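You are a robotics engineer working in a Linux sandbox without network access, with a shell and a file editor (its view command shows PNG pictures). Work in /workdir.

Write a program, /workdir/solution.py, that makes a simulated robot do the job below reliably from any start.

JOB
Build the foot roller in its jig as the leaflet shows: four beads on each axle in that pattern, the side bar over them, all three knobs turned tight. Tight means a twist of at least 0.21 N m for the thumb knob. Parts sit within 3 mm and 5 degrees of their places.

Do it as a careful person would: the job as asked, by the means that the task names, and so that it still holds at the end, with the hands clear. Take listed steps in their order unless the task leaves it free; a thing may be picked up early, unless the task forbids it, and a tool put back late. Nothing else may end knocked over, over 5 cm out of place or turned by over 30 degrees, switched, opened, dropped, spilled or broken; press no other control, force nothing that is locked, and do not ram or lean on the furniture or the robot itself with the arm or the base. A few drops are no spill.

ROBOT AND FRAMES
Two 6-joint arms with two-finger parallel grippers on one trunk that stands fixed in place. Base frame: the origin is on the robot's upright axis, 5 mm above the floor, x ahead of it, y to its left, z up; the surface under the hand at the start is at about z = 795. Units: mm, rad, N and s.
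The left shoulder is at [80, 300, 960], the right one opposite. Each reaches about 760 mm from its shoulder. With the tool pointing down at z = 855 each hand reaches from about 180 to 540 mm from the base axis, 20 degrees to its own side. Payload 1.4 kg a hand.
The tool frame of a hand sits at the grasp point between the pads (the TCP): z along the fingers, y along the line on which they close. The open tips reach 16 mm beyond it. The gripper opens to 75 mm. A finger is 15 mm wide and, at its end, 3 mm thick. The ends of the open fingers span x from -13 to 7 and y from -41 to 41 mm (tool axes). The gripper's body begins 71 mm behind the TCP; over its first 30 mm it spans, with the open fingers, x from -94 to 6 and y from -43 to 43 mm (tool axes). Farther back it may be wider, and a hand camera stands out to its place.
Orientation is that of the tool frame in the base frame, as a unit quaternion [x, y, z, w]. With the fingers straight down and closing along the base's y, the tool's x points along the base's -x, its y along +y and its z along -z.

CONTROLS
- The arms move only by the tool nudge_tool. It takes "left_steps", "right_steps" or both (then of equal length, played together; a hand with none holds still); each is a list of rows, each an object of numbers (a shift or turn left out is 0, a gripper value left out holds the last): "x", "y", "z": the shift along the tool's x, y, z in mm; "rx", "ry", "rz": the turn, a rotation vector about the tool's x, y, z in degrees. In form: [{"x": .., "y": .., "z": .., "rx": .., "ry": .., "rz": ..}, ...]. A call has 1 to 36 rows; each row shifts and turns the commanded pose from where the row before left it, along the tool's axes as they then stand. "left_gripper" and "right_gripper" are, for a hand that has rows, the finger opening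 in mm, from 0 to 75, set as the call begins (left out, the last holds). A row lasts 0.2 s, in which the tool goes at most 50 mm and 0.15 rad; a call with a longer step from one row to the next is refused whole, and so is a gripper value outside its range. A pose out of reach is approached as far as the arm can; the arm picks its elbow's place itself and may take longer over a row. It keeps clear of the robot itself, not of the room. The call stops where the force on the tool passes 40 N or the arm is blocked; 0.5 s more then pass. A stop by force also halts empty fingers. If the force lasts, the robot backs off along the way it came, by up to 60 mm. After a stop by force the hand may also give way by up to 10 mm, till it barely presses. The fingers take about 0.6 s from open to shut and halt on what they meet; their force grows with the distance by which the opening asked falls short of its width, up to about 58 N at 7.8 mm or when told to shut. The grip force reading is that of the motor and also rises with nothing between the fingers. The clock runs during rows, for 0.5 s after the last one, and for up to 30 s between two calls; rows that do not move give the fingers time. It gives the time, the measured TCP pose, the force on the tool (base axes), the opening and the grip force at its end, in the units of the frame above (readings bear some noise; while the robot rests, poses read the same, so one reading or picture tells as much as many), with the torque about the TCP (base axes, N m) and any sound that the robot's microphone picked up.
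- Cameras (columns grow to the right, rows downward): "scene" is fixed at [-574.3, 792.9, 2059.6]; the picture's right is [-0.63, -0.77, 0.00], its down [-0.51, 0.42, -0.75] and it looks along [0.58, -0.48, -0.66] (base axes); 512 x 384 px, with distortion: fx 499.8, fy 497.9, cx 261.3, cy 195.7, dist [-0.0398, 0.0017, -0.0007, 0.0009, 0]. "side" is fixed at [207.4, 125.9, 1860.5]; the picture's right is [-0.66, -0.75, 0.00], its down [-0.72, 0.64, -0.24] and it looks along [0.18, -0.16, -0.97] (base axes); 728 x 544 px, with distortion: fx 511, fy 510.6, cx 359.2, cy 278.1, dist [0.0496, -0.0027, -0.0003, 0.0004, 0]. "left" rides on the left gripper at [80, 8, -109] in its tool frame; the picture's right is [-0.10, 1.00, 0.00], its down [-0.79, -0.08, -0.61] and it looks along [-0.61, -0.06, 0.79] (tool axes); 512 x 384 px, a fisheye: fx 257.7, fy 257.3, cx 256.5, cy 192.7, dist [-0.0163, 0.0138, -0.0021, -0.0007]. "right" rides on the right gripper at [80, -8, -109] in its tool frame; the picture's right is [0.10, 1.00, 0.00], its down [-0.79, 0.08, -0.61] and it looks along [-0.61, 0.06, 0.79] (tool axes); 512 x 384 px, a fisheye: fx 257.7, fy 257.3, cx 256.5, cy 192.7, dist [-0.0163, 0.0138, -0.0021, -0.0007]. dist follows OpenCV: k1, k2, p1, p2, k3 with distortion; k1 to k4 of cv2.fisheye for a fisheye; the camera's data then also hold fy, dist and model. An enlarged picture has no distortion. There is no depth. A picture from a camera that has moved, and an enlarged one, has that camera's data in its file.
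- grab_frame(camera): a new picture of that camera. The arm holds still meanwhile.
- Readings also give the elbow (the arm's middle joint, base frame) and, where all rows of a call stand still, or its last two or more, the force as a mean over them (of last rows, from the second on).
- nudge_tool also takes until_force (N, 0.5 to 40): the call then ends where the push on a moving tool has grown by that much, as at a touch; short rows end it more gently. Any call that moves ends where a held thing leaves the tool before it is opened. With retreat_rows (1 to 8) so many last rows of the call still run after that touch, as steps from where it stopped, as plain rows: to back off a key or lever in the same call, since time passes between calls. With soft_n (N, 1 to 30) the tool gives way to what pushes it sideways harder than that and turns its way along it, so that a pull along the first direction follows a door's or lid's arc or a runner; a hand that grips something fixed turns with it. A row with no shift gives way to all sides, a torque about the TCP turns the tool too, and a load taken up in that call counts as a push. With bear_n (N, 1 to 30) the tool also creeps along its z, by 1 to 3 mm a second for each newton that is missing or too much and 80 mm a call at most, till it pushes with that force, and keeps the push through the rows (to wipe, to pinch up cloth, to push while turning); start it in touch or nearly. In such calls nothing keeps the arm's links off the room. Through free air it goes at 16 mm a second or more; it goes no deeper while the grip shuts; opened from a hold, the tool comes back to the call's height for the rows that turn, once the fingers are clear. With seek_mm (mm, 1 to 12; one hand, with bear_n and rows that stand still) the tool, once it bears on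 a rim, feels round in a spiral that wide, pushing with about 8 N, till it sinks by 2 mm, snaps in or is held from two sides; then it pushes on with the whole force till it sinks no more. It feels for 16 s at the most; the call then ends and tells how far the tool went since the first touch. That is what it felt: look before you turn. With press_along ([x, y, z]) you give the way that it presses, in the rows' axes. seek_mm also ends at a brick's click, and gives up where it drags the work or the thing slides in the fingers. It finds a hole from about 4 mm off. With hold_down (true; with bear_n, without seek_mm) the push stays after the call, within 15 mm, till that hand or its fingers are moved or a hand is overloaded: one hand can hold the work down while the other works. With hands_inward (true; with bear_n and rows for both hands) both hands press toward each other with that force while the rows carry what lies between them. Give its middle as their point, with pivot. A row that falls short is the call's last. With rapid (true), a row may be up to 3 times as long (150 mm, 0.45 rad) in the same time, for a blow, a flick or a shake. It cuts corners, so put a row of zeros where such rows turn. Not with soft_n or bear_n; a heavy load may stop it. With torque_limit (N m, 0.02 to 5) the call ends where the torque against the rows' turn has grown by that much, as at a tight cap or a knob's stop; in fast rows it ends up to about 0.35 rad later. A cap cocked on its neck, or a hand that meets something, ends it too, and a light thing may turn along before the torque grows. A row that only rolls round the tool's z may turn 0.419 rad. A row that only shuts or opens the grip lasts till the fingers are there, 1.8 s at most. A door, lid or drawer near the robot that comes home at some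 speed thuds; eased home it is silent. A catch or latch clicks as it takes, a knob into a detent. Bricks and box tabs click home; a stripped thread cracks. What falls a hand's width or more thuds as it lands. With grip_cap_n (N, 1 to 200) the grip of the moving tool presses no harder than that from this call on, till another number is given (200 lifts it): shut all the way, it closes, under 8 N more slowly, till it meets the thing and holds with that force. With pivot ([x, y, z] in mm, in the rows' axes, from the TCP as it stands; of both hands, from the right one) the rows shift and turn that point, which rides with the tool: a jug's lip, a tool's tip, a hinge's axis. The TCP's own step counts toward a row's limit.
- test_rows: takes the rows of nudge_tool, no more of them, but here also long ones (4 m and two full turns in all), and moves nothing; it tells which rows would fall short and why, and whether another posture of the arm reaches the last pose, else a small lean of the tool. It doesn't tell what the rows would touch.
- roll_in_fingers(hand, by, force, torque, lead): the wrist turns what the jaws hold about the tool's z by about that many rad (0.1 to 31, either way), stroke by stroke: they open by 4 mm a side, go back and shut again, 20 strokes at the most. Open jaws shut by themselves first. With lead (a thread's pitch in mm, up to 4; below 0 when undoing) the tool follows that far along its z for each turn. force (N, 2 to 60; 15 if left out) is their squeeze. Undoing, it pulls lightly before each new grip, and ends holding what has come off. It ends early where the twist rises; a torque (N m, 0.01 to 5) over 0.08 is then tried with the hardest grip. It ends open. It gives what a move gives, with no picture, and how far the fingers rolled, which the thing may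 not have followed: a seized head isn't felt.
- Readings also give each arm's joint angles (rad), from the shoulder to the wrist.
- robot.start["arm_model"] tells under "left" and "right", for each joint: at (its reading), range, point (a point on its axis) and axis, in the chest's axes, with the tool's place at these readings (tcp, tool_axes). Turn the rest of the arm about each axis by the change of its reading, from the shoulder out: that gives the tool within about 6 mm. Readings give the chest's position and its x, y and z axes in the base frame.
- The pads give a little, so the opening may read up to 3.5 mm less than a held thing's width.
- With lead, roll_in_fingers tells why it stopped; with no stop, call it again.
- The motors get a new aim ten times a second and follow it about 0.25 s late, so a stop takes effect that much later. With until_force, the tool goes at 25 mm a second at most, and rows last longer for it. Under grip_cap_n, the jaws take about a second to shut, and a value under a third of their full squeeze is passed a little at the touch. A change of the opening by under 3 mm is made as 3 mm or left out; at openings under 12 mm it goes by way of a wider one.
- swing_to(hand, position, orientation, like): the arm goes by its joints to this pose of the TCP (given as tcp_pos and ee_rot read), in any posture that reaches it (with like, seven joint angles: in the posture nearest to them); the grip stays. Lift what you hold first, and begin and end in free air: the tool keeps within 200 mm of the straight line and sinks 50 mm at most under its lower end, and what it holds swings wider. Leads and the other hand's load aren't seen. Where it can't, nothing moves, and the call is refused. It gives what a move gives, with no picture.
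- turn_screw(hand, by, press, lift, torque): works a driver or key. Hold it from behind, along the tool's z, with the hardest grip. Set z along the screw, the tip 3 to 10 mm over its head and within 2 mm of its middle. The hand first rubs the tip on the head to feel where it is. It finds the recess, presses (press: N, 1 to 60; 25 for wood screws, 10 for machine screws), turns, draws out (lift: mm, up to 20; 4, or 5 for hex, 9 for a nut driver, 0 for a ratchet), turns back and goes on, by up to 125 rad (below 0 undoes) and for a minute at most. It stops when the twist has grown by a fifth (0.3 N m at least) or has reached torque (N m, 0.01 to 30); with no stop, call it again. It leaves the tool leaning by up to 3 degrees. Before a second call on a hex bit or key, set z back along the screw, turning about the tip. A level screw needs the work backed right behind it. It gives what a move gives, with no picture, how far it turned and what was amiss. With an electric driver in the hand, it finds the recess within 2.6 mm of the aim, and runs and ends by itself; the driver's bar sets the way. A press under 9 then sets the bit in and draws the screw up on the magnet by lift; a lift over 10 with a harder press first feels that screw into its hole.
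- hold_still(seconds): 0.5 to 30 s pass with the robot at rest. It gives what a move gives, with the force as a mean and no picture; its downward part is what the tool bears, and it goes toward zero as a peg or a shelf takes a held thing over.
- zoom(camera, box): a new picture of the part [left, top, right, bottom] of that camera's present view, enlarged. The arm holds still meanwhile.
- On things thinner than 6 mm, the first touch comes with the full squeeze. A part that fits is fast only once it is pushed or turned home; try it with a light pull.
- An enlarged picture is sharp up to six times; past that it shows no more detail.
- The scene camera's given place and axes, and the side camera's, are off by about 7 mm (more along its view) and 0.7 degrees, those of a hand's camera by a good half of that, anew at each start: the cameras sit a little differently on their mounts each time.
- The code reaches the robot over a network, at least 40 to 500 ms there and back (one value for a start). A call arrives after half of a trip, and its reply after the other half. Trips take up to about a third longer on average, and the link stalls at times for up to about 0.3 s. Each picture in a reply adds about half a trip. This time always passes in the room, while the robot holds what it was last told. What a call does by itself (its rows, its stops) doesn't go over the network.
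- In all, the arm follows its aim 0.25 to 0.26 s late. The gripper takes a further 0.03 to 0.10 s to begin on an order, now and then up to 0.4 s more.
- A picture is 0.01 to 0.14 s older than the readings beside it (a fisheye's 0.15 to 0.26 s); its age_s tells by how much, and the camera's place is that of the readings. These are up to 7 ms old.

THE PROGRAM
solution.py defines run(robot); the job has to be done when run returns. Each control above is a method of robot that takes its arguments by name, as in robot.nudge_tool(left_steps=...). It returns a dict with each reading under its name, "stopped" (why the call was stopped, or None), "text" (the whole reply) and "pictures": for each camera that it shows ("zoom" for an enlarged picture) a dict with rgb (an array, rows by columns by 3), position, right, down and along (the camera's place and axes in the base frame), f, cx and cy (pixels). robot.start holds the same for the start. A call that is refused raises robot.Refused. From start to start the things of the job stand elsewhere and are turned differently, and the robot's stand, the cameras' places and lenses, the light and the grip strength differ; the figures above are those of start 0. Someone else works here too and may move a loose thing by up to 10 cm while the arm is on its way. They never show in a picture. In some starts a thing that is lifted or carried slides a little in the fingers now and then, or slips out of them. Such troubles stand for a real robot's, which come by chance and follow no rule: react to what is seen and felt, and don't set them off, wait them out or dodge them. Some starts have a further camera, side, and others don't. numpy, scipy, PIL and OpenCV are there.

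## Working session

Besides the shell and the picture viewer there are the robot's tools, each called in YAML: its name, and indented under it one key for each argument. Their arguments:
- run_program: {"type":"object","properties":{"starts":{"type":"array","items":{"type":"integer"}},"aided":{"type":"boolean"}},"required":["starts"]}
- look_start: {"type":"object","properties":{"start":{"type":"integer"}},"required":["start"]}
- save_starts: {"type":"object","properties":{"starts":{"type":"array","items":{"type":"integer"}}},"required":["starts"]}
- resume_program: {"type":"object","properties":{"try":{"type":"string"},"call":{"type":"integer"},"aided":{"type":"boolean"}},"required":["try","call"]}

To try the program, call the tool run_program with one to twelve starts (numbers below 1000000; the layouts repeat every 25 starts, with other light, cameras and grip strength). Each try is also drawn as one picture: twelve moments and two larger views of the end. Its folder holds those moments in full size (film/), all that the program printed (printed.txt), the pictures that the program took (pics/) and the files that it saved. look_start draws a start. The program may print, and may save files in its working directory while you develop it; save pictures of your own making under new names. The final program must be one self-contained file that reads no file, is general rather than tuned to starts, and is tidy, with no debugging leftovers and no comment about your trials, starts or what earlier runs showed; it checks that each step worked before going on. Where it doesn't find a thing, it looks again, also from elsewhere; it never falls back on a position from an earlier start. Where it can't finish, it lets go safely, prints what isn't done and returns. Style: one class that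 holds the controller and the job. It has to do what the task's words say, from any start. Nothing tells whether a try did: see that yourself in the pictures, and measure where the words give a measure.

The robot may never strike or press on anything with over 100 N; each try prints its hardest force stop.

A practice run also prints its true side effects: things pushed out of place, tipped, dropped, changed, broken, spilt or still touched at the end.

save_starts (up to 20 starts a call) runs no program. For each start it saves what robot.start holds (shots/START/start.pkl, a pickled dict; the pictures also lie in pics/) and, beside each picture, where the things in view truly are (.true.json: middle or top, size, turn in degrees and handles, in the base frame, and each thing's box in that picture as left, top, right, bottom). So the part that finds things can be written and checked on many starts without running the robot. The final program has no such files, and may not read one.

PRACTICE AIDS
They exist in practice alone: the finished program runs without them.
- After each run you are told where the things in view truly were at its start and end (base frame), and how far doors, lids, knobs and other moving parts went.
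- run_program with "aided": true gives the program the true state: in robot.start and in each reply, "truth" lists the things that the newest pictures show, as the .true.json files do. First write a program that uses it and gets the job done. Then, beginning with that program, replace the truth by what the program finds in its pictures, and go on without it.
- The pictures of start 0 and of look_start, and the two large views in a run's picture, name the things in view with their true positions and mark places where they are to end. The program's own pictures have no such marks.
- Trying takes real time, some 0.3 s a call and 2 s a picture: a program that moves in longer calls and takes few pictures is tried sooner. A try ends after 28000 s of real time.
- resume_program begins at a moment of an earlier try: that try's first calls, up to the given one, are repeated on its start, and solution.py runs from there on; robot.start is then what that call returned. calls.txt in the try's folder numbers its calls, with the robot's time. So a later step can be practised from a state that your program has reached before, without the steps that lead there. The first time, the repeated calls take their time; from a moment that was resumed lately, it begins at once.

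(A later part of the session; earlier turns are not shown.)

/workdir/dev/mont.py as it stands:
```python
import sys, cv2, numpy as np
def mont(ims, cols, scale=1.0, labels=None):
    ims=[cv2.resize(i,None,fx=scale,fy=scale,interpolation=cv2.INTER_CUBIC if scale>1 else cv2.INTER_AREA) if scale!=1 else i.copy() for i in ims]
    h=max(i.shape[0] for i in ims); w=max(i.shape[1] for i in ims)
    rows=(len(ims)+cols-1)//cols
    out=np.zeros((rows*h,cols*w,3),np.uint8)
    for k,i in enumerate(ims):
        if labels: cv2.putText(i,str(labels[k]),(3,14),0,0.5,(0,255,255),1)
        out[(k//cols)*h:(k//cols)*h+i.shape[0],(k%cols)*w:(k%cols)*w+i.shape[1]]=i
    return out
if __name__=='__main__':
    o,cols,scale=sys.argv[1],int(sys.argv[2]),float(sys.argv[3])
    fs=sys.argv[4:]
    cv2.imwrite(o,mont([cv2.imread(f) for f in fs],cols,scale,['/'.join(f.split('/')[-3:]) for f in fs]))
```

```bash
cd /workdir && cat src/d_find.py src/f_job.py dev/x_dev.py dev/mk.sh dev/lib.py
```

```text
# ---------------------------------------------------------------- finding things

CELL = 2.0
GROUND = np.stack(np.meshgrid(np.arange(160, 800, CELL), np.arange(-640, 640, CELL), 0, indexing="ij"), -1)[:, :, 0]
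MAT = 9.0


def plan_view(view, height, image):
    """An image of a view spread out on a level plane, and how far each cell of it can be trusted."""
    coarse = cv2.resize(GROUND, None, fx=0.25, fy=0.25) + height * EZ
    sight = view.pose[:3, 3] - coarse
    trust = np.maximum(unit(sight)[..., 2] - 0.4, 1e-4) ** 1.5 * 400 / norm(sight)
    fine = cv2.resize(np.dstack([project(view, coarse), trust]).astype(np.float32), None, fx=4, fy=4)
    return sample(image, fine[..., :2]), fine[..., 2] * sample(view.open, fine[..., :2])


def plan(views, height):
    """The tones of a level plane, blended from all views; NaN where none shows it."""
    tones, trust = map(np.array, zip(*(plan_view(view, height, view.tones) for view in views)))
    return np.einsum("nijk,nij->ijk", tones, trust) / np.where(trust.any(axis=0), trust.sum(axis=0), np.nan)[..., None]


def dark_spots(views, height, radius):
    """How much darker than its surroundings a disc at that height is, over the ground."""
    total, weight = 0, 0.1
    disc = cv2.getStructuringElement(cv2.MORPH_ELLIPSE, (int(3 * radius / CELL) | 1,) * 2)
    for view in views:
        tones, trust = plan_view(view, height, view.tones)
        trust = cv2.erode(trust, np.ones((int(radius) | 1,) * 2))
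        light = cv2.GaussianBlur(tones[..., 0], (0, 0), 0.3 * radius / CELL)
        total += trust * np.sqrt(np.clip(cv2.morphologyEx(light, cv2.MORPH_BLACKHAT, disc), 0, 0.5))
        weight += trust
    return cv2.GaussianBlur(total / weight, (0, 0), 0.3 * radius / CELL)


def peaks(chart, count, apart):
    """The cells of the highest local maxima."""
    cells = np.argwhere((chart == ndimage.maximum_filter(chart, int(2 * apart / CELL))) & (chart > 0.05))
    return [tuple(cell) for cell in cells[np.argsort(-chart[tuple(cells.T)])[:count]]]


def best_views(views, point, count):
    """The nearest views that show a point, steep ones first."""
    showing = [view for view in views if sample(view.open, project(view, point + 8 * np.eye(3))).all()]
    return sorted(showing, key=lambda v: norm(v.pose[:3, 3] - point) ** 2 / max(v.pose[2, 3] - point[2], 20))[:count]


def best_fit(shape, poses, views, spread, reaches=(8, 6, 5, 4, 3, 2, 1.5, 1), **more):
    fits = [fit(Record(shape=shape, pose=pose), views, spread, reaches, **more) for pose in poses]
    return max(fits, key=lambda found: found.score)


def leanings(angles, count):
    """Turns that tip the vertical by each angle toward so many sides."""
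    sides = [rot(EZ * 2 * np.pi * i / count)[:, 0] for i in range(count)]
    return [rot(side * angle * DEG) for angle in angles for side in (sides if angle % 180 else sides[:1])]


def tones_within(thing, views):
    ring = apply(thing.pose, [0.27 * thing.shape.width * turn[:, 2] + 4 * EZ for turn in leanings([90], 12)])
    tones = [np.median(sample(view.tones, project(view, ring)), axis=0) for view in views]
    return np.median(tones, axis=0)


def bead_kind(thing, views):
    _, redness, yellowness = tones_within(thing, views)
    return KNOBBLY if redness - yellowness > 0.8 else SMOOTH if redness > yellowness else GROOVED


def distinct(things):
    """The best of things that share a place."""
    kept = []
    for thing in sorted(things, key=lambda t: -t.score):
        if all(thing_distance(other, thing.pose[:3, 3]) > 6 for other in kept):
            kept.append(thing)
    return kept


def find_beads(views, allowed, count):
    """Beads by their dark bores, and the pink ones also by their colour."""
    heights = np.array([25, 30, 35])
    charts = np.array([dark_spots(views, height, 6.6) for height in heights])
    pink = cv2.GaussianBlur(np.nan_to_num(plan(views, 20) @ [0, 1, -1]), (0, 0), 5) - 0.5
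    hints = [(GROUND[cell] + heights[charts[(..., *cell)].argmax()] * EZ, 12)
             for cell in peaks(charts.max(axis=0) * allowed, count, 12)]
    hints += [(GROUND[cell] + 20 * EZ, 0) for cell in peaks(pink * allowed, count // 5, 20)]
    beads = []
    for point, over_middle in hints:
        near = best_views(views, point, 6)
        if len(near) >= 2:
            starts = [rigid(turn, point - over_middle * turn[:, 2]) for turn in leanings([0, 23], 6)]
            bead = best_fit(GROOVED, starts, near[:4], [0.3] * 3 + [4] * 3)
            beads.append(best_fit(bead_kind(bead, near), [bead.pose], near, [0.3] * 3 + [4] * 3, (3, 2, 1.5, 1)))
    return beads


def find_knobs(views, allowed, count):
    knobs = []
    for cell in peaks(np.maximum(dark_spots(views, 12, 14), dark_spots(views, 23, 14)) * allowed, count, 12):
        near = best_views(views, GROUND[cell] + 18 * EZ, 6)
        if len(near) >= 2:
            starts = [rigid(turn, GROUND[cell] + 20 * EZ - 3 * turn[:, 2]) for turn in leanings([0, 60, 110, 180], 6)]
            knobs.append(best_fit(KNOB, starts, near, [0.5] * 3 + [6] * 3))
    return knobs


def rod_chart(views):
    """How much each cell of the ground looks like the foot of an upright axle."""
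    total, weight = 0, 2
    for view in views:
        pixels = np.mgrid[:view.rgb.shape[1], :view.rgb.shape[0]].T
        up = unit(project(view, apply(view.pose, sight_lines(view, pixels)) + 0.01 * EZ) - pixels)
        along, across = (norm(sample(view.tones, pixels + way) - sample(view.tones, pixels - way)) ** 2
                         for way in (up, up[..., ::-1] * [1, -1]))
        upright = np.float32(np.maximum(across - 3 * along, 0) / (across + 0.004))
        edges, trust = zip(*(plan_view(view, height, upright) for height in range(40, 125, 12)))
        sight = (GROUND - view.pose[:3, 3]) * [1, 1, 0]
        trust = (np.min(trust, axis=0) > 0) * (abs(norm(sight) - 280) < 200)
        aside = 6 * unit(np.cross(EZ, sight))
        sides = [sample(np.mean(edges, axis=0), (GROUND - GROUND[0, 0] + way)[..., 1::-1] / CELL) for way in (aside, -aside)]
        total += trust * np.minimum(*sides)
        weight += trust
    return total / weight


def slab_places(views, marks, count):
    """Likely poses of a wooden slab, by its outline against the mat and by three marks in a row on it."""
    warmth = np.nan_to_num(plan(views, MAT + 18)[..., 1:].sum(axis=2), nan=0.3)
    marks = cv2.dilate(marks, np.ones((3, 3)))
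    patch = GROUND[:109, :109] - GROUND[54, 54]
    turns = [rot(EZ * yaw * DEG) for yaw in range(0, 180, 3)]
    charts = []
    for turn in turns:
        depth = thing_distance(Record(shape=BAR, pose=rigid(turn)), patch)
        inside, outside = depth < 0, (depth > 0) & (depth < 12)
        row = [np.roll(marks, np.round(x * turn[:2, 0] / CELL).astype(int), (0, 1)) for x in AXLES]
        charts.append(0.3 * cv2.filter2D(warmth, -1, inside / inside.sum() - outside / outside.sum())
                      + (np.min(row, axis=0) + np.mean(row, axis=0)) / 2 - cv2.filter2D(marks, -1, inside / inside.sum()))
    best = np.argmax(charts, axis=0)
    return [rigid(turns[best[cell]], GROUND[cell]) for cell in peaks(np.max(charts, axis=0), count, 20)]


def find_frame(views):
    frames = [best_fit(FRAME, [shifted(place, (MAT + 16) * EZ)], best_views(views, place[:3, 3] + 80 * EZ, 8),
                       [0.01, 0.01, 0.1, 8, 8, 2]) for place in slab_places(views, rod_chart(views), 8)]
    return max(frames, key=lambda frame: frame.score, default=None)


def find_bars(views):
    holes = np.maximum(dark_spots(views, MAT + 15, 3.5), dark_spots(views, MAT + 23, 3.5))
    starts = [rigid(shift=(x, 0, MAT + z)) for x in (-7, 0, 7) for z in (8, 16)]
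    return [best_fit(BAR, [place @ start for start in starts], best_views(views, place[:3, 3], 6),
                     [0.1] * 3 + [6] * 3, most=150) for place in slab_places(views, holes, 4)]


def find_mat(views, frame):
    """How far inside the edge of the grey mat round the jig each cell of the ground lies."""
    warmth = plan(views, MAT)[..., 1:].sum(axis=2)
    away = norm((GROUND - frame.pose[:3, 3] + 70 * EX)[..., :2] / [110, 250])
    grey = (warmth < (np.nanpercentile(warmth[away < 1], 30) + np.nanmedian(warmth[away > 1.6])) / 2) & (away < 2.2)
    patches, _ = ndimage.label(ndimage.binary_opening(grey, iterations=4))
    cells = np.argwhere(patches == np.bincount(patches[away < 1])[1:].argmax() + 1)
    middle, size, angle = cv2.minAreaRect(GROUND[tuple(cells.T)][:, :2].astype(np.float32))
    return np.min(np.divide(size, 2) - abs((GROUND - [*middle, 0]) @ rot(EZ * angle * DEG))[..., :2], axis=2)


def chart_at(chart, points):
    cells = np.clip(np.round((points - GROUND[0, 0])[..., :2] / CELL), 0, np.array(chart.shape) - 1).astype(int)
    return chart[cells[..., 0], cells[..., 1]]


def find_clutter(spots, mat, things):
    """Points on and under whatever else stands on the table."""
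    spots = spots[(spots[:, 2] > 18) & (spots[:, 2] < 125) & (chart_at(mat, spots) < 0) & (spots[:, 0] > 250)]
    spots = spots[np.min([thing_distance(thing, spots) for thing in things], axis=0) > 10]
    spots = spots[np.sum(norm(spots[:, None] - spots) < 25, axis=1) >= 3]
    return np.vstack([spots * [1, 1, part] for part in (1, 0.75, 0.5, 0.25)])


# ---------------------------------------------------------------- the job

# Where the left hand looks from at first (x, y, height over the table, heading, lean); the right one mirrors it.
SURVEY = [(330, 420, 155, 20, -10), (330, 300, 135, 70, -15), (480, 340, 125, 60, 0), (500, 330, 125, 0, 15),
          (505, 330, 125, -85, 0), (440, 320, 135, -60, -10), (300, 300, 135, 0, -15), (300, 160, 135, -80, -10),
          (290, 150, 145, -10, -10), (300, 60, 155, 0, 0), (360, 90, 215, -35, 40), (490, 70, 245, 15, 45),
          (480, 120, 245, -75, 45), (480, 130, 300, -15, 42), (545, 230, 215, -5, 28), (390, 200, 205, -15, 20)]
TABLE_GUESS = 795


class FootRollerJob:
    """Drives the two arms and builds the roller."""

    def __init__(self, robot):
        self.robot, self.reply = robot, robot.start
        self.arms = [make_arm(robot.start, name) for name in ("left", "right")]
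        self.things, self.frame = [], None

    # ------------------------------------------------------------ moving

    def note(self, reply):
        self.reply = reply
        for arm in self.arms:
            joints = read_joints(arm, reply)
            arm.slack = np.clip(arm.slack + (joints - arm.joints) / 0.0026, -1, 1)
            arm.joints, arm.gap = joints, reply[arm.name + "_finger_gap"]

    def play(self, arm, aims, gap=None, **options):
        """Sends joint aims as rows; tells whether they all ran."""
        if gap is not None:
            options[arm.name + "_gripper"] = float(gap)
        for first in range(0, len(aims), 36):
            rows = []
            for arm.aim in aims[first:first + 36]:
                command = chain(arm, arm.aim)[0]
                step, arm.command = inv(arm.command) @ command, command
                values = np.r_[step[:3, 3], rotvec(step[:3, :3]) / DEG].tolist()
                rows.append(dict(zip(("x", "y", "z", "rx", "ry", "rz"), values)))
            self.note(self.robot.nudge_tool(**{arm.name + "_steps": rows}, **options))
            if self.reply["stopped"]:
                return False
        return True

    def swing(self, arm, goals, pace=1.0, rest=0, **options):
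        """Moves by the joints through some goals."""
        aims = [arm.aim]
        for goal in goals:
            poses = [chain(arm, q)[0] for q in np.linspace(aims[-1], goal, 7)]
            steps = 6 * np.array([difference(a, b) for a, b in zip(poses, poses[1:])])
            rows = max(norm(steps[:, :3]).max() / 0.135, norm(steps[:, 3:]).max() / 42) / pace
            aims += list(np.linspace(aims[-1], goal, int(rows) + 2)[1:])
        return self.play(arm, aims[1:] + aims[-1:] * rest, **options)

    # ------------------------------------------------------------ looking

    def look(self, arm, point=None, radius=30):
        """A view from an arm's camera: the wide one, or one enlarged round a point."""
        if point is None:
            picture = self.robot.grab_frame(camera=arm.name)["pictures"][arm.name]
        else:
            wide = make_view(self.robot.start["pictures"][arm.name], arm)
            half = np.clip(wide.focal[0] * radius / norm(point - wide.pose[:3, 3]), 43, 150)
            middle = np.clip(project(wide, point), half, np.array(wide.rgb.shape[1::-1]) - 1 - half)
            box = np.r_[middle - half, middle + half].astype(int).tolist()
            picture = self.robot.zoom(camera=arm.name, box=box)["pictures"]["zoom"]
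        view = make_view(picture, arm)
        view.tones = tones_of(view.rgb, 0.6 if point is None else 1.1)
        view.open = np.pad(np.ones_like(view.rgb[4:-4, 4:-4, 0]), 4)
        view.hands = [(tool_pose(each), each.gap) for each in self.arms]
        return view

    def survey(self):
        """Looks over the table from many sides, and calibrates the arms on what they see."""
        views = []
        for arm in self.arms:
            self.swing(arm, [solve_joints(arm, shifted(arm.command, [-30, 20 * arm.side, 80]))], gap=0)
        for arm in self.arms:
            for x, y, z, heading, lean in SURVEY + [(330, 360, 190, -30, 20)]:
                pose = rigid(tool_turn(heading * DEG * arm.side, lean * DEG), [x, y * arm.side, TABLE_GUESS + z])
                self.swing(arm, [solve_joints(arm, pose)], rest=5)
                views.append(self.look(arm))
                mask_hand(views[-1], arm.mount, 6)
        spots, self.miss = calibrate(self.arms, views)
        level = table_frame(spots, TABLE_GUESS)
        for arm in self.arms:
            arm.level = level
            for view in views:
                if view.hand == arm.name:
                    view.pose, view.hands = level @ view.pose, []
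                    mask_hand(view, camera_seat(arm), 2.5)
        self.spots, self.views = apply(level, spots), views


import pickle, time, os, traceback
np.set_printoptions(precision=2, suppress=True, linewidth=220)
def TP(p,az,t): return rigid(tool_turn(az*DEG,t*DEG),p)
def slim(v): return Record(**{k:x for k,x in vars(v).items() if k not in ('tones',)})
class Dev(FootRollerJob):
    def __init__(s, robot):
        s.f=open('log.txt','w'); s.shots=[]; s.data=[]; s.moves=[]; s.calls=0; s.tag=''; s.t0=time.time(); super().__init__(robot); s.L,s.R=s.arms
    def say(s,*a): print('[%d %.0f]'%(s.calls,s.reply['clock']),*a,file=s.f,flush=True)
    def note(s,o):
        s.calls+=1; before=[a.joints for a in s.arms]; super().note(o)
        s.moves.append((s.calls,s.tag,[(a.aim,a.joints,b,o[a.name+'_contact_force'],o[a.name+'_ft_torque'],a.gap) for a,b in zip(s.arms,before)]))
        if o['stopped']: s.say('STOP',o['stopped'])
        e=s.extra()
        if e: s.say('TEXT',e)
    def extra(s): return ' | '.join(x for x in s.reply['text'].split('\n') if not x.startswith(('left_','right_','chest','clock','right joints','left joints')))
    def show(s,a,tag=''):
        h=a.name; s.say(tag,'at',tool_pose(a)[:3,3],'lag',np.round((a.aim-a.joints)*1000,1),'F',s.reply[h+'_contact_force'],'T',s.reply[h+'_ft_torque'],'g',a.gap,s.reply[h+'_grasp_force'])
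    def look(s,*a,**k):
        v=super().look(*a,**k); s.calls+=1; v.tag=s.tag; v.call=s.calls; v.truth=s.reply.get('truth'); s.shots.append(v); return v
    def save(s):
        pickle.dump([slim(v) for v in s.shots],open('views.pkl','wb')); pickle.dump((s.arms,s.data,s.moves),open('data.pkl','wb'))
def run(robot):
    d=Dev(robot)
    try: main(d)
    except Exception: d.say(traceback.format_exc()); print(traceback.format_exc()[-300:])
    finally: d.save()
#!/bin/bash
cd /workdir; if [ -z "$1" ]; then cat src/*.py > solution.py; else cat src/*.py dev/x_dev.py dev/x_$1.py > solution.py; fi; python3 -c "import solution"
import sys, pickle, glob, os
sys.path.insert(0,'/workdir/dev')
from mont import mont
def load_src(g, parts=None):
    for f in sorted(glob.glob('/workdir/src/*.py')):
        if parts is None or os.path.basename(f)[0] in parts:
            exec(compile(open(f).read(),f,'exec'),g)
load_src(globals())
np.set_printoptions(precision=2, suppress=True, linewidth=220)
def ld(p): return pickle.load(open(p,'rb'))
def bgr(v): return np.ascontiguousarray(v.rgb[:,:,::-1])
ALL=(0,1,3,5,8,12,15,18,19,20,22,23)
SH={'grooved roller bead':GROOVED,'knobbly roller bead':KNOBBLY,'smooth roller bead':SMOOTH,'thumb knob':KNOB,'roller side bar':BAR}
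def dset(s):
    arms,sp,th,V=ld(f'/workdir/dev/d{s}.pkl'); M={}
    for v in V:
        v.tones=tones_of(v.rgb,1.1 if v.fisheye is None else .6)
        if v.tag=='survey':
            if v.hand not in M: mask_hand(v,camera_seat(arms[v.hand]),2.5); M[v.hand]=v.open
            v.open=M[v.hand]
        else: v.open=np.pad(np.ones(np.array(v.rgb.shape[:2])-8,np.uint8),4)
        v.hands=[(v.tools[h],v.gaps[h]) for h in v.tools] if v.tag!='survey' else []
    return arms,sp,th,V
def draw(v,things,im=None,col=(0,255,0),others=(),k=1):
    if im is None: im=cv2.resize(bgr(v),None,fx=k,fy=k,interpolation=cv2.INTER_CUBIC)
    for t in things:
        p,_=visible_edges(t,v,others,600)
        for u in project(v,apply(t.pose,p)): cv2.circle(im,tuple(int(x) for x in np.clip(((u+.5)*k-.5)*16,-1e5,1e5)),16,col,-1,cv2.LINE_AA,4)
    return im
def tilt(T): return np.arccos(np.clip(T[2,2],-1,1))/DEG

def rviews(d):
    V=ld(d+'/views.pkl')
    for v in V: v.tones=tones_of(v.rgb,1.1 if v.fisheye is None else .6)
    return V
def untone(im): return np.clip(np.exp(np.nan_to_num(im)@np.linalg.inv(np.float32([[0.3, 1.5, 0], [0.5, -1.5, 1.5], [0.2, 0, -1.5]])))-20,0,255).astype(np.uint8)[:,:,::-1].copy()
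def cellxy(p): return (int((p[1]+640)/2),int((p[0]-160)/2))
```

```bash
cd /workdir && cat dev/x_survey.py dev/x_fric.py dev/t7.py dev/t5.py dev/mont.py; ls runs/011_start1 runs/012_start0; cat runs/012_start0/log.txt | head -60; python3 -c "
import json
for t in json.load(open('shots/0/pics/000_scene.true.json')) if False else []: print(t)
"; ls shots/0 shots/0/pics; cat shots/0/pics/*scene*.true.json | head -c 3500
```

```text
def main(d):
    d.tag='survey'; d.survey(); d.say(len(d.spots),d.miss*257,time.time()-d.t0)
    d.data=[d.spots,d.robot.start['truth']]
    F=find_frame(d.views); J=F.pose[:3,3]; d.say(J,F.score)
    rng=np.random.default_rng(0)
    for a in d.arms:
        home=a.aim
        for dy,az in ((60,-40),(0,0)):
            d.tag='go'; d.swing(a,[motor_joints(a,TP(J+[-30,dy*a.side,175],az*a.side,45))],gap=75)
            d.tag='jig0'; d.look(a); d.tag='wait'; d.play(a,[a.aim]); d.play(a,[a.aim]); d.tag='jig'; d.look(a); d.tag='jigzoom'; d.look(a,J+90*EZ,80)
        q0=motor_joints(a,TP(J+[-30,0,185],0,45)); d.tag='small'
        for i in range(30):
            d.swing(a,[q0+rng.uniform(-1,1,6)*[.02,.025,.03,.035,.03,.03]],rest=1)
        d.tag='go'; d.swing(a,[home])
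def main(d):
    a=d.L; np.set_printoptions(precision=1)
    d.swing(a,[solve_joints(a,shifted(a.command,[-30,20,120])),solve_joints(a,TP([600,330,1010],0,42))],rest=5,gap=30)
    q0=a.aim.copy(); E=np.eye(6); f=lambda x:' '.join('%.0f'%(1000*v) for v in x); g=lambda x:' '.join('%.1f'%(1000*v) for v in x)
    for j,s in enumerate((1.5,5,5,3,2.5,2.5)):
        s=s/1000; out=[]
        for sg,n in ((1,14),(-1,20)):
            for i in range(n):
                b=a.joints[j]; d.play(a,[a.aim+sg*s*E[j]]*2); out.append('%.0f/%.1f'%(1000*(a.aim[j]-b),1000*(a.joints[j]-b)))
        d.say('q',j,'stair',' '.join(out)); out=[]
        d.swing(a,[q0-.05*E[j]],rest=2)
        for n in (2,4,8,16,4):
            for sg in (1,-1):
                d.play(a,list(np.linspace(a.aim,q0+sg*.05*E[j],n+1)[1:])+[q0+sg*.05*E[j]]*3); out.append(a.aim[j]-a.joints[j])
        d.say('   ramp lags (2,4,8,16,4 rows)',g(out)); out=[]
        for A in (4,5,6,7,8,10):
            for sg in (1,1,-1,-1):
                b=a.joints[j]; base=a.aim.copy(); base[j]=b; d.play(a,[base+sg*A*s*E[j],base,base]); out.append(a.joints[j]-b)
        d.say('   pulses',g(out))
        d.swing(a,[q0],rest=2)
from lib import *
import time
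ims=[]
for d in sys.argv[1:]:
    d='/workdir/runs/'+d; arms,(sp,th),_=ld(d+'/data.pkl'); V=[v for v in rviews(d) if v.tag=='survey']
    t0=time.time()
    F=find_frame(V); mat=find_mat(V,F); al=(mat>-170)&(thing_distance(F,GROUND+20*EZ)>10)
    B=find_beads(V,al,40); K=find_knobs(V,al,14); R=find_bars(V); t3=time.time()
    print('==',d[-8:],round(t3-t0),'frame',F.pose[:3,3],round(F.score,2),rotvec(F.pose[:3,:3])/DEG,'bars',np.array([r.score for r in R]),'mat half',mat.max().round(1))
    bar=[t for t in th if 'bar' in t['name']][0]; off=max(R,key=lambda r:r.score).pose[:3,3]-bar['centre']
    D=distinct(B+K+R); used=[]; line=[]
    for t in th:
        t['c']=t['centre']+off
        e=min(D,key=lambda d:norm(d.pose[:3,3]-t['c']))
        if norm(e.pose[:3,3]-t['c'])>12: print('  MISSING',t['name'],t['c'],t['tilt']); continue
        used.append(id(e)); e.t=t
        if e.shape is not SH[t['name']] or abs(tilt(e.pose)-t['tilt'])>5: print('  WRONG',t['name'],e.shape.name,t['c'],t['tilt'],tilt(e.pose),e.score)
        line.append('%s%.2f'%(e.shape.name[0],e.score))
    print('  ',' '.join(sorted(line)),'| false',' '.join('%s%.2f'%(e.shape.name[0],e.score) for e in [e for e in D if id(e) not in used][:5]))
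    im=untone(plan(V,9)); im[abs(mat)<1]=(0,255,0)
    for p in find_clutter(sp,mat,[e for e in D if e.score>.4]): cv2.circle(im,cellxy(p),1,(255,0,0),-1)
    for e in D:
        if e.score>.3: cv2.circle(im,cellxy(e.pose[:3,3]),12,(0,255,0) if id(e) in used else (0,0,255)); cv2.putText(im,'%s%.0f'%(e.shape.name[0],e.score*100),cellxy(e.pose[:3,3]+[0,25,0]),0,.35,(0,0,0))
    ims.append(im)
    pickle.dump((F.pose,[(e.shape.name,e.pose,e.score,getattr(e,'t',None),tones_within(e,best_views(V,e.pose[:3,3],6) or V[:1])) for e in D],mat),open(d+'/found.pkl','wb'))
cv2.imwrite(f'/workdir/v/a_{sys.argv[1]}.png',mont(ims,1,1.4))
from lib import *
import time
ims=[];lab=[]
for s in (1,8):
    arms,sp,th,V=dset(s)
    for v in V:
        if ' ' not in v.tag or 'bar' in v.tag: continue
        t=min([t for t in th if t['name']==v.tag],key=lambda t:norm(project(v,t['c'])-256))
        t0=time.time()
        fs=[fit(Record(shape=SH[v.tag],pose=rigid(rot(r),t['c'])),[v],[.3,.3,.01,5,5,2],(8,6,5,4,3,2,1.5,1,.7)) for r in [(0,0,0),(.4,0,0),(-.4,0,0),(0,.4,0),(0,-.4,0)]]
        f=max(fs,key=lambda f:f.score)
        print(s,v.tag,t['tilt'],round(tilt(f.pose),1),f.pose[:3,3]-t['c'],np.array([f.score for f in fs]),round(time.time()-t0,2))
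        ims.append(draw(v,[f]))
cv2.imwrite('/workdir/v/a.png',mont([i[90:430,90:430] for i in ims[:20]],5,1))
import sys, cv2, numpy as np
def mont(ims, cols, scale=1.0, labels=None):
    ims=[cv2.resize(i,None,fx=scale,fy=scale,interpolation=cv2.INTER_CUBIC if scale>1 else cv2.INTER_AREA) if scale!=1 else i.copy() for i in ims]
    h=max(i.shape[0] for i in ims); w=max(i.shape[1] for i in ims)
    rows=(len(ims)+cols-1)//cols
    out=np.zeros((rows*h,cols*w,3),np.uint8)
    for k,i in enumerate(ims):
        if labels: cv2.putText(i,str(labels[k]),(3,14),0,0.5,(0,255,255),1)
        out[(k//cols)*h:(k//cols)*h+i.shape[0],(k%cols)*w:(k%cols)*w+i.shape[1]]=i
    return out
if __name__=='__main__':
    o,cols,scale=sys.argv[1],int(sys.argv[2]),float(sys.argv[3])
    fs=sys.argv[4:]
    cv2.imwrite(o,mont([cv2.imread(f) for f in fs],cols,scale,['/'.join(f.split('/')[-3:]) for f in fs]))
runs/011_start1:
calls.txt
data.pkl
film
film.png
found.pkl
log.txt
pics
printed.txt
solution.py
views.pkl

runs/012_start0:
calls.txt
data.pkl
film
film.png
log.txt
pics
printed.txt
solution.py
views.pkl
[35 38] q 0 stair 7/2.4 6/0.0 7/2.6 6/0.2 7/2.5 6/0.1 8/0.4 9/3.6 7/0.1 8/4.3 5/0.1 7/0.0 8/3.7 6/0.1 4/0.0 3/-0.2 1/-0.5 0/0.0 -1/-2.0 -1/-0.0 -2/0.0 -3/-1.7 -3/-0.7 -4/-1.6 -4/0.4 -6/0.0 -7/-1.0 -8/-1.6 -8/-2.7 -7/0.0 -8/-2.7 -7/-1.7 -7/0.0 -8/-0.3
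[46 66]    ramp lags (2,4,8,16,4 rows) -5.2 3.0 -0.0 -7.1 1.7 -7.5 4.6 -7.6 0.3 -6.2
[70 95]    pulses 1.7 1.3 1.4 0.3 -0.7 -0.1 -0.7 -1.6 -0.3 -0.4 1.2 -0.4 -0.6 0.4 -0.6 -0.8 0.9 0.8 -0.2 0.1 0.3 0.4 0.6 0.6
[105 131] q 1 stair 21/0.6 26/0.2 31/3.8 32/3.5 33/3.4 35/2.9 37/8.7 33/1.1 37/9.8 32/9.2 28/1.2 32/7.2 30/7.9 27/0.6 21/-0.7 17/-0.2 12/-0.2 7/-0.2 3/-0.1 -2/-0.2 -7/-0.0 -12/-0.1 -17/-0.1 -22/-0.1 -27/-0.3 -32/-0.7 -36/-9.2 -32/-0.1 -37/-6.1 -35/-3.1 -37/-10.7 -32/-0.2 -36/-10.5 -31/-0.2
[116 158]    ramp lags (2,4,8,16,4 rows) 19.7 -21.1 23.3 -19.0 27.3 -24.8 25.3 -26.2 26.8 -14.0
[140 188]    pulses 0.3 -0.2 0.6 0.3 -0.7 -0.1 -0.1 0.1 0.6 -0.6 0.6 -0.5 0.9 -0.2 -0.2 0.1 0.6 7.1 0.2 -0.7 7.1 1.4 -1.4 -4.2
[175 224] q 2 stair -2/0.3 3/-0.2 8/6.7 6/4.2 7/14.0 -2/-1.2 4/10.0 -1/2.1 2/-2.0 9/16.5 -3/-1.3 4/1.3 7/8.9 4/0.1 -2/0.1 -7/-0.2 -11/-0.1 -16/-0.2 -21/-0.4 -26/-0.1 -31/-1.4 -34/-5.4 -34/-3.3 -36/-7.9 -33/-2.2 -35/-4.1 -36/-11.7 -30/-3.3 -31/-12.1 -24/-5.6 -24/-0.3 -28/-8.6 -25/-7.7 -22/-0.1
[186 251]    ramp lags (2,4,8,16,4 rows) -7.4 -35.5 1.1 -25.9 0.7 -32.3 -4.9 -37.7 -14.4 -28.7
[210 280]    pulses 13.4 8.2 0.1 0.1 27.9 10.7 1.3 -0.1 29.4 13.4 2.5 8.6 32.9 24.6 9.3 1.4 28.6 22.0 -1.6 -1.7 26.0 22.2 0.6 -5.5
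[245 317] q 3 stair 7/-0.2 10/0.7 12/-0.0 15/-0.2 18/0.1 21/0.0 24/0.5 27/1.5 28/0.0 31/14.6 20/0.7 22/1.0 24/8.9 18/0.5 15/1.0 11/0.0 8/1.2 3/-1.3 2/0.0 -1/-0.1 -4/0.0 -7/-2.1 -8/-1.9 -9/-10.5 -2/-0.3 -4/-1.4 -6/-0.2 -9/-3.1 -9/0.0 -12/-3.8 -11/-0.6 -13/-1.4 -15/-12.3 -6/-1.0
[256 344]    ramp lags (2,4,8,16,4 rows) 20.7 -9.5 23.6 2.1 21.6 -6.3 23.2 -8.5 20.4 -14.8
[280 374]    pulses -1.3 0.0 -2.2 -4.3 0.0 0.1 -4.5 -2.7 -0.0 -0.0 -3.9 -5.4 -0.5 0.4 -8.8 -7.3 0.2 -0.2 -9.7 -2.0 -0.0 0.2 -8.4 -6.7
[315 410] q 4 stair 4/0.0 7/0.2 9/-0.1 11/0.0 14/-0.1 17/10.9 8/-0.5 11/0.0 14/-0.0 16/8.6 10/0.0 13/0.1 15/5.9 12/0.1 9/0.0 6/0.2 4/0.0 1/-2.2 1/0.0 -2/0.0 -4/-0.5 -6/0.0 -9/0.1 -11/-1.8 -12/0.2 -15/0.0 -17/-0.0 -20/-3.1 -19/-0.2 -21/-6.9 -17/-0.0 -19/-3.9 -18/-0.1 -20/-6.7
[326 437]    ramp lags (2,4,8,16,4 rows) 13.5 -15.1 7.7 -15.7 4.6 -17.1 11.2 -15.6 9.5 -15.6
[350 467]    pulses 2.9 0.0 -0.0 0.1 -0.1 -0.0 -0.0 0.1 -0.0 0.0 -1.0 0.2 0.6 -0.0 -0.0 0.0 2.2 2.0 0.0 -1.6 6.6 8.9 -0.1 -1.5
[385 503] q 5 stair 4/1.9 5/0.0 7/0.0 10/3.4 9/2.0 9/0.0 12/0.0 14/7.0 10/0.2 12/0.0 14/8.6 8/0.4 10/0.0 13/0.0 10/-0.0 8/0.0 5/0.0 3/0.0 0/-0.3 -2/-1.5 -3/-0.0 -5/0.0 -8/0.0 -10/-0.4 -12/-6.7 -8/-0.2 -10/0.0 -13/0.0 -15/0.0 -18/-7.4 -13/-1.4 -14/0.0 -17/-8.2 -11/0.0
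[396 530]    ramp lags (2,4,8,16,4 rows) 10.7 -10.5 9.3 -11.8 7.2 -10.7 9.3 -8.3 5.1 -11.9
[420 559]    pulses 0.3 0.1 0.0 0.0 1.5 0.4 0.0 0.0 -0.1 0.0 -1.9 0.0 1.4 0.5 -0.7 0.0 2.3 5.2 -3.3 -1.8 5.2 6.3 -2.9 -2.1
shots/0:
pics
start.pkl

shots/0/pics:
000_left.json
000_left.png
000_left.true.json
000_right.json
000_right.png
000_right.true.json
000_scene.json
000_scene.png
000_scene.true.json
000_side.json
000_side.png
000_side.true.json
{"time_s": 0.0, "things": [{"name": "grooved roller bead", "centre": [558.0, -206.0, 814.0], "size": [42.0, 42.0, 26.0], "yaw": -113.0, "tilt": 21, "foot_top_z": [792.0, 836.0], "box": [267, 170, 279, 180]}, {"name": "knobbly roller bead", "centre": [506.0, 197.0, 817.0], "size": [42.0, 42.0, 26.0], "yaw": -85.0, "tilt": 0, "foot_top_z": [804.0, 830.0]}, {"name": "knobbly roller bead", "centre": [333.0, -276.0, 817.0], "size": [42.0, 42.0, 26.0], "yaw": -88.0, "tilt": 0, "foot_top_z": [804.0, 830.0], "box": [321, 191, 333, 202]}, {"name": "grooved roller bead", "centre": [271.0, 151.0, 817.0], "size": [42.0, 42.0, 26.0], "yaw": -112.0, "tilt": 0, "foot_top_z": [804.0, 830.0], "box": [244, 255, 254, 270]}, {"name": "smooth roller bead", "centre": [421.0, 322.0, 808.0], "size": [42.0, 42.0, 26.0], "yaw": -29.0, "tilt": 0, "foot_top_z": [795.0, 821.0], "box": [171, 256, 185, 270]}, {"name": "grooved roller bead", "centre": [409.0, -342.0, 815.0], "size": [42.0, 42.0, 26.0], "yaw": 134.0, "tilt": 27, "foot_top_z": [790.0, 840.0], "box": [319, 174, 330, 184]}, {"name": "grooved roller bead", "centre": [269.0, 252.0, 817.0], "size": [42.0, 42.0, 26.0], "yaw": -108.0, "tilt": 0, "foot_top_z": [804.0, 830.0], "box": [216, 272, 228, 286]}, {"name": "smooth roller bead", "centre": [325.0, -347.0, 814.0], "size": [42.0, 42.0, 26.0], "yaw": -60.0,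 "tilt": 21, "foot_top_z": [791.0, 836.0], "box": [335, 184, 348, 195]}, {"name": "grooved roller bead", "centre": [305.0, -188.0, 817.0], "size": [42.0, 42.0, 26.0], "yaw": -21.0, "tilt": 0, "foot_top_z": [804.0, 830.0], "box": [309, 205, 321, 216]}, {"name": "knobbly roller bead", "centre": [536.0, -316.0, 817.0], "size": [42.0, 42.0, 26.0], "yaw": 11.0, "tilt": 0, "foot_top_z": [804.0, 830.0], "box": [292, 161, 303, 171]}, {"name": "knobbly roller bead", "centre": [350.0, 104.0, 817.0], "size": [42.0, 42.0, 26.0], "yaw": 116.0, "tilt": 0, "foot_top_z": [804.0, 830.0], "box": [238, 236, 250, 248]}, {"name": "grooved roller bead", "centre": [346.0, 280.0, 813.0], "size": [42.0, 42.0, 26.0], "yaw": -62.0, "tilt": 17, "foot_top_z": [792.0, 834.0], "box": [195, 262, 209, 277]}, {"name": "roller side bar", "centre": [368.0, -35.0, 820.0], "size": [190.0, 55.0, 16.0], "yaw": -88.0, "tilt": 0, "foot_top_z": [812.0, 828.0], "box": [247, 203, 295, 238]}, {"name": "thumb knob", "centre": [284.0, -105.0, 816.0], "size": [30.0, 30.0, 23.0], "yaw": -1.0, "tilt": 0, "foot_top_z": [804.0, 827.0], "box": [298, 220, 307, 229]}, {"name": "thumb knob", "centre": [418.0, 133.0, 816.0], "size": [30.0, 30.0, 23.0], "yaw": -145.0, "tilt": 0, "foot_top_z": [804.0, 827.0]}, {"name": "thumb knob", "centre": [281.0, 80.0, 816.0], "size": [30.0, 30.0, 23.0], "yaw": -168.0, "tilt": 0, "foot_top_z": [804.0, 827.0], "box": [258, 246, 267, 255]}]}
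```

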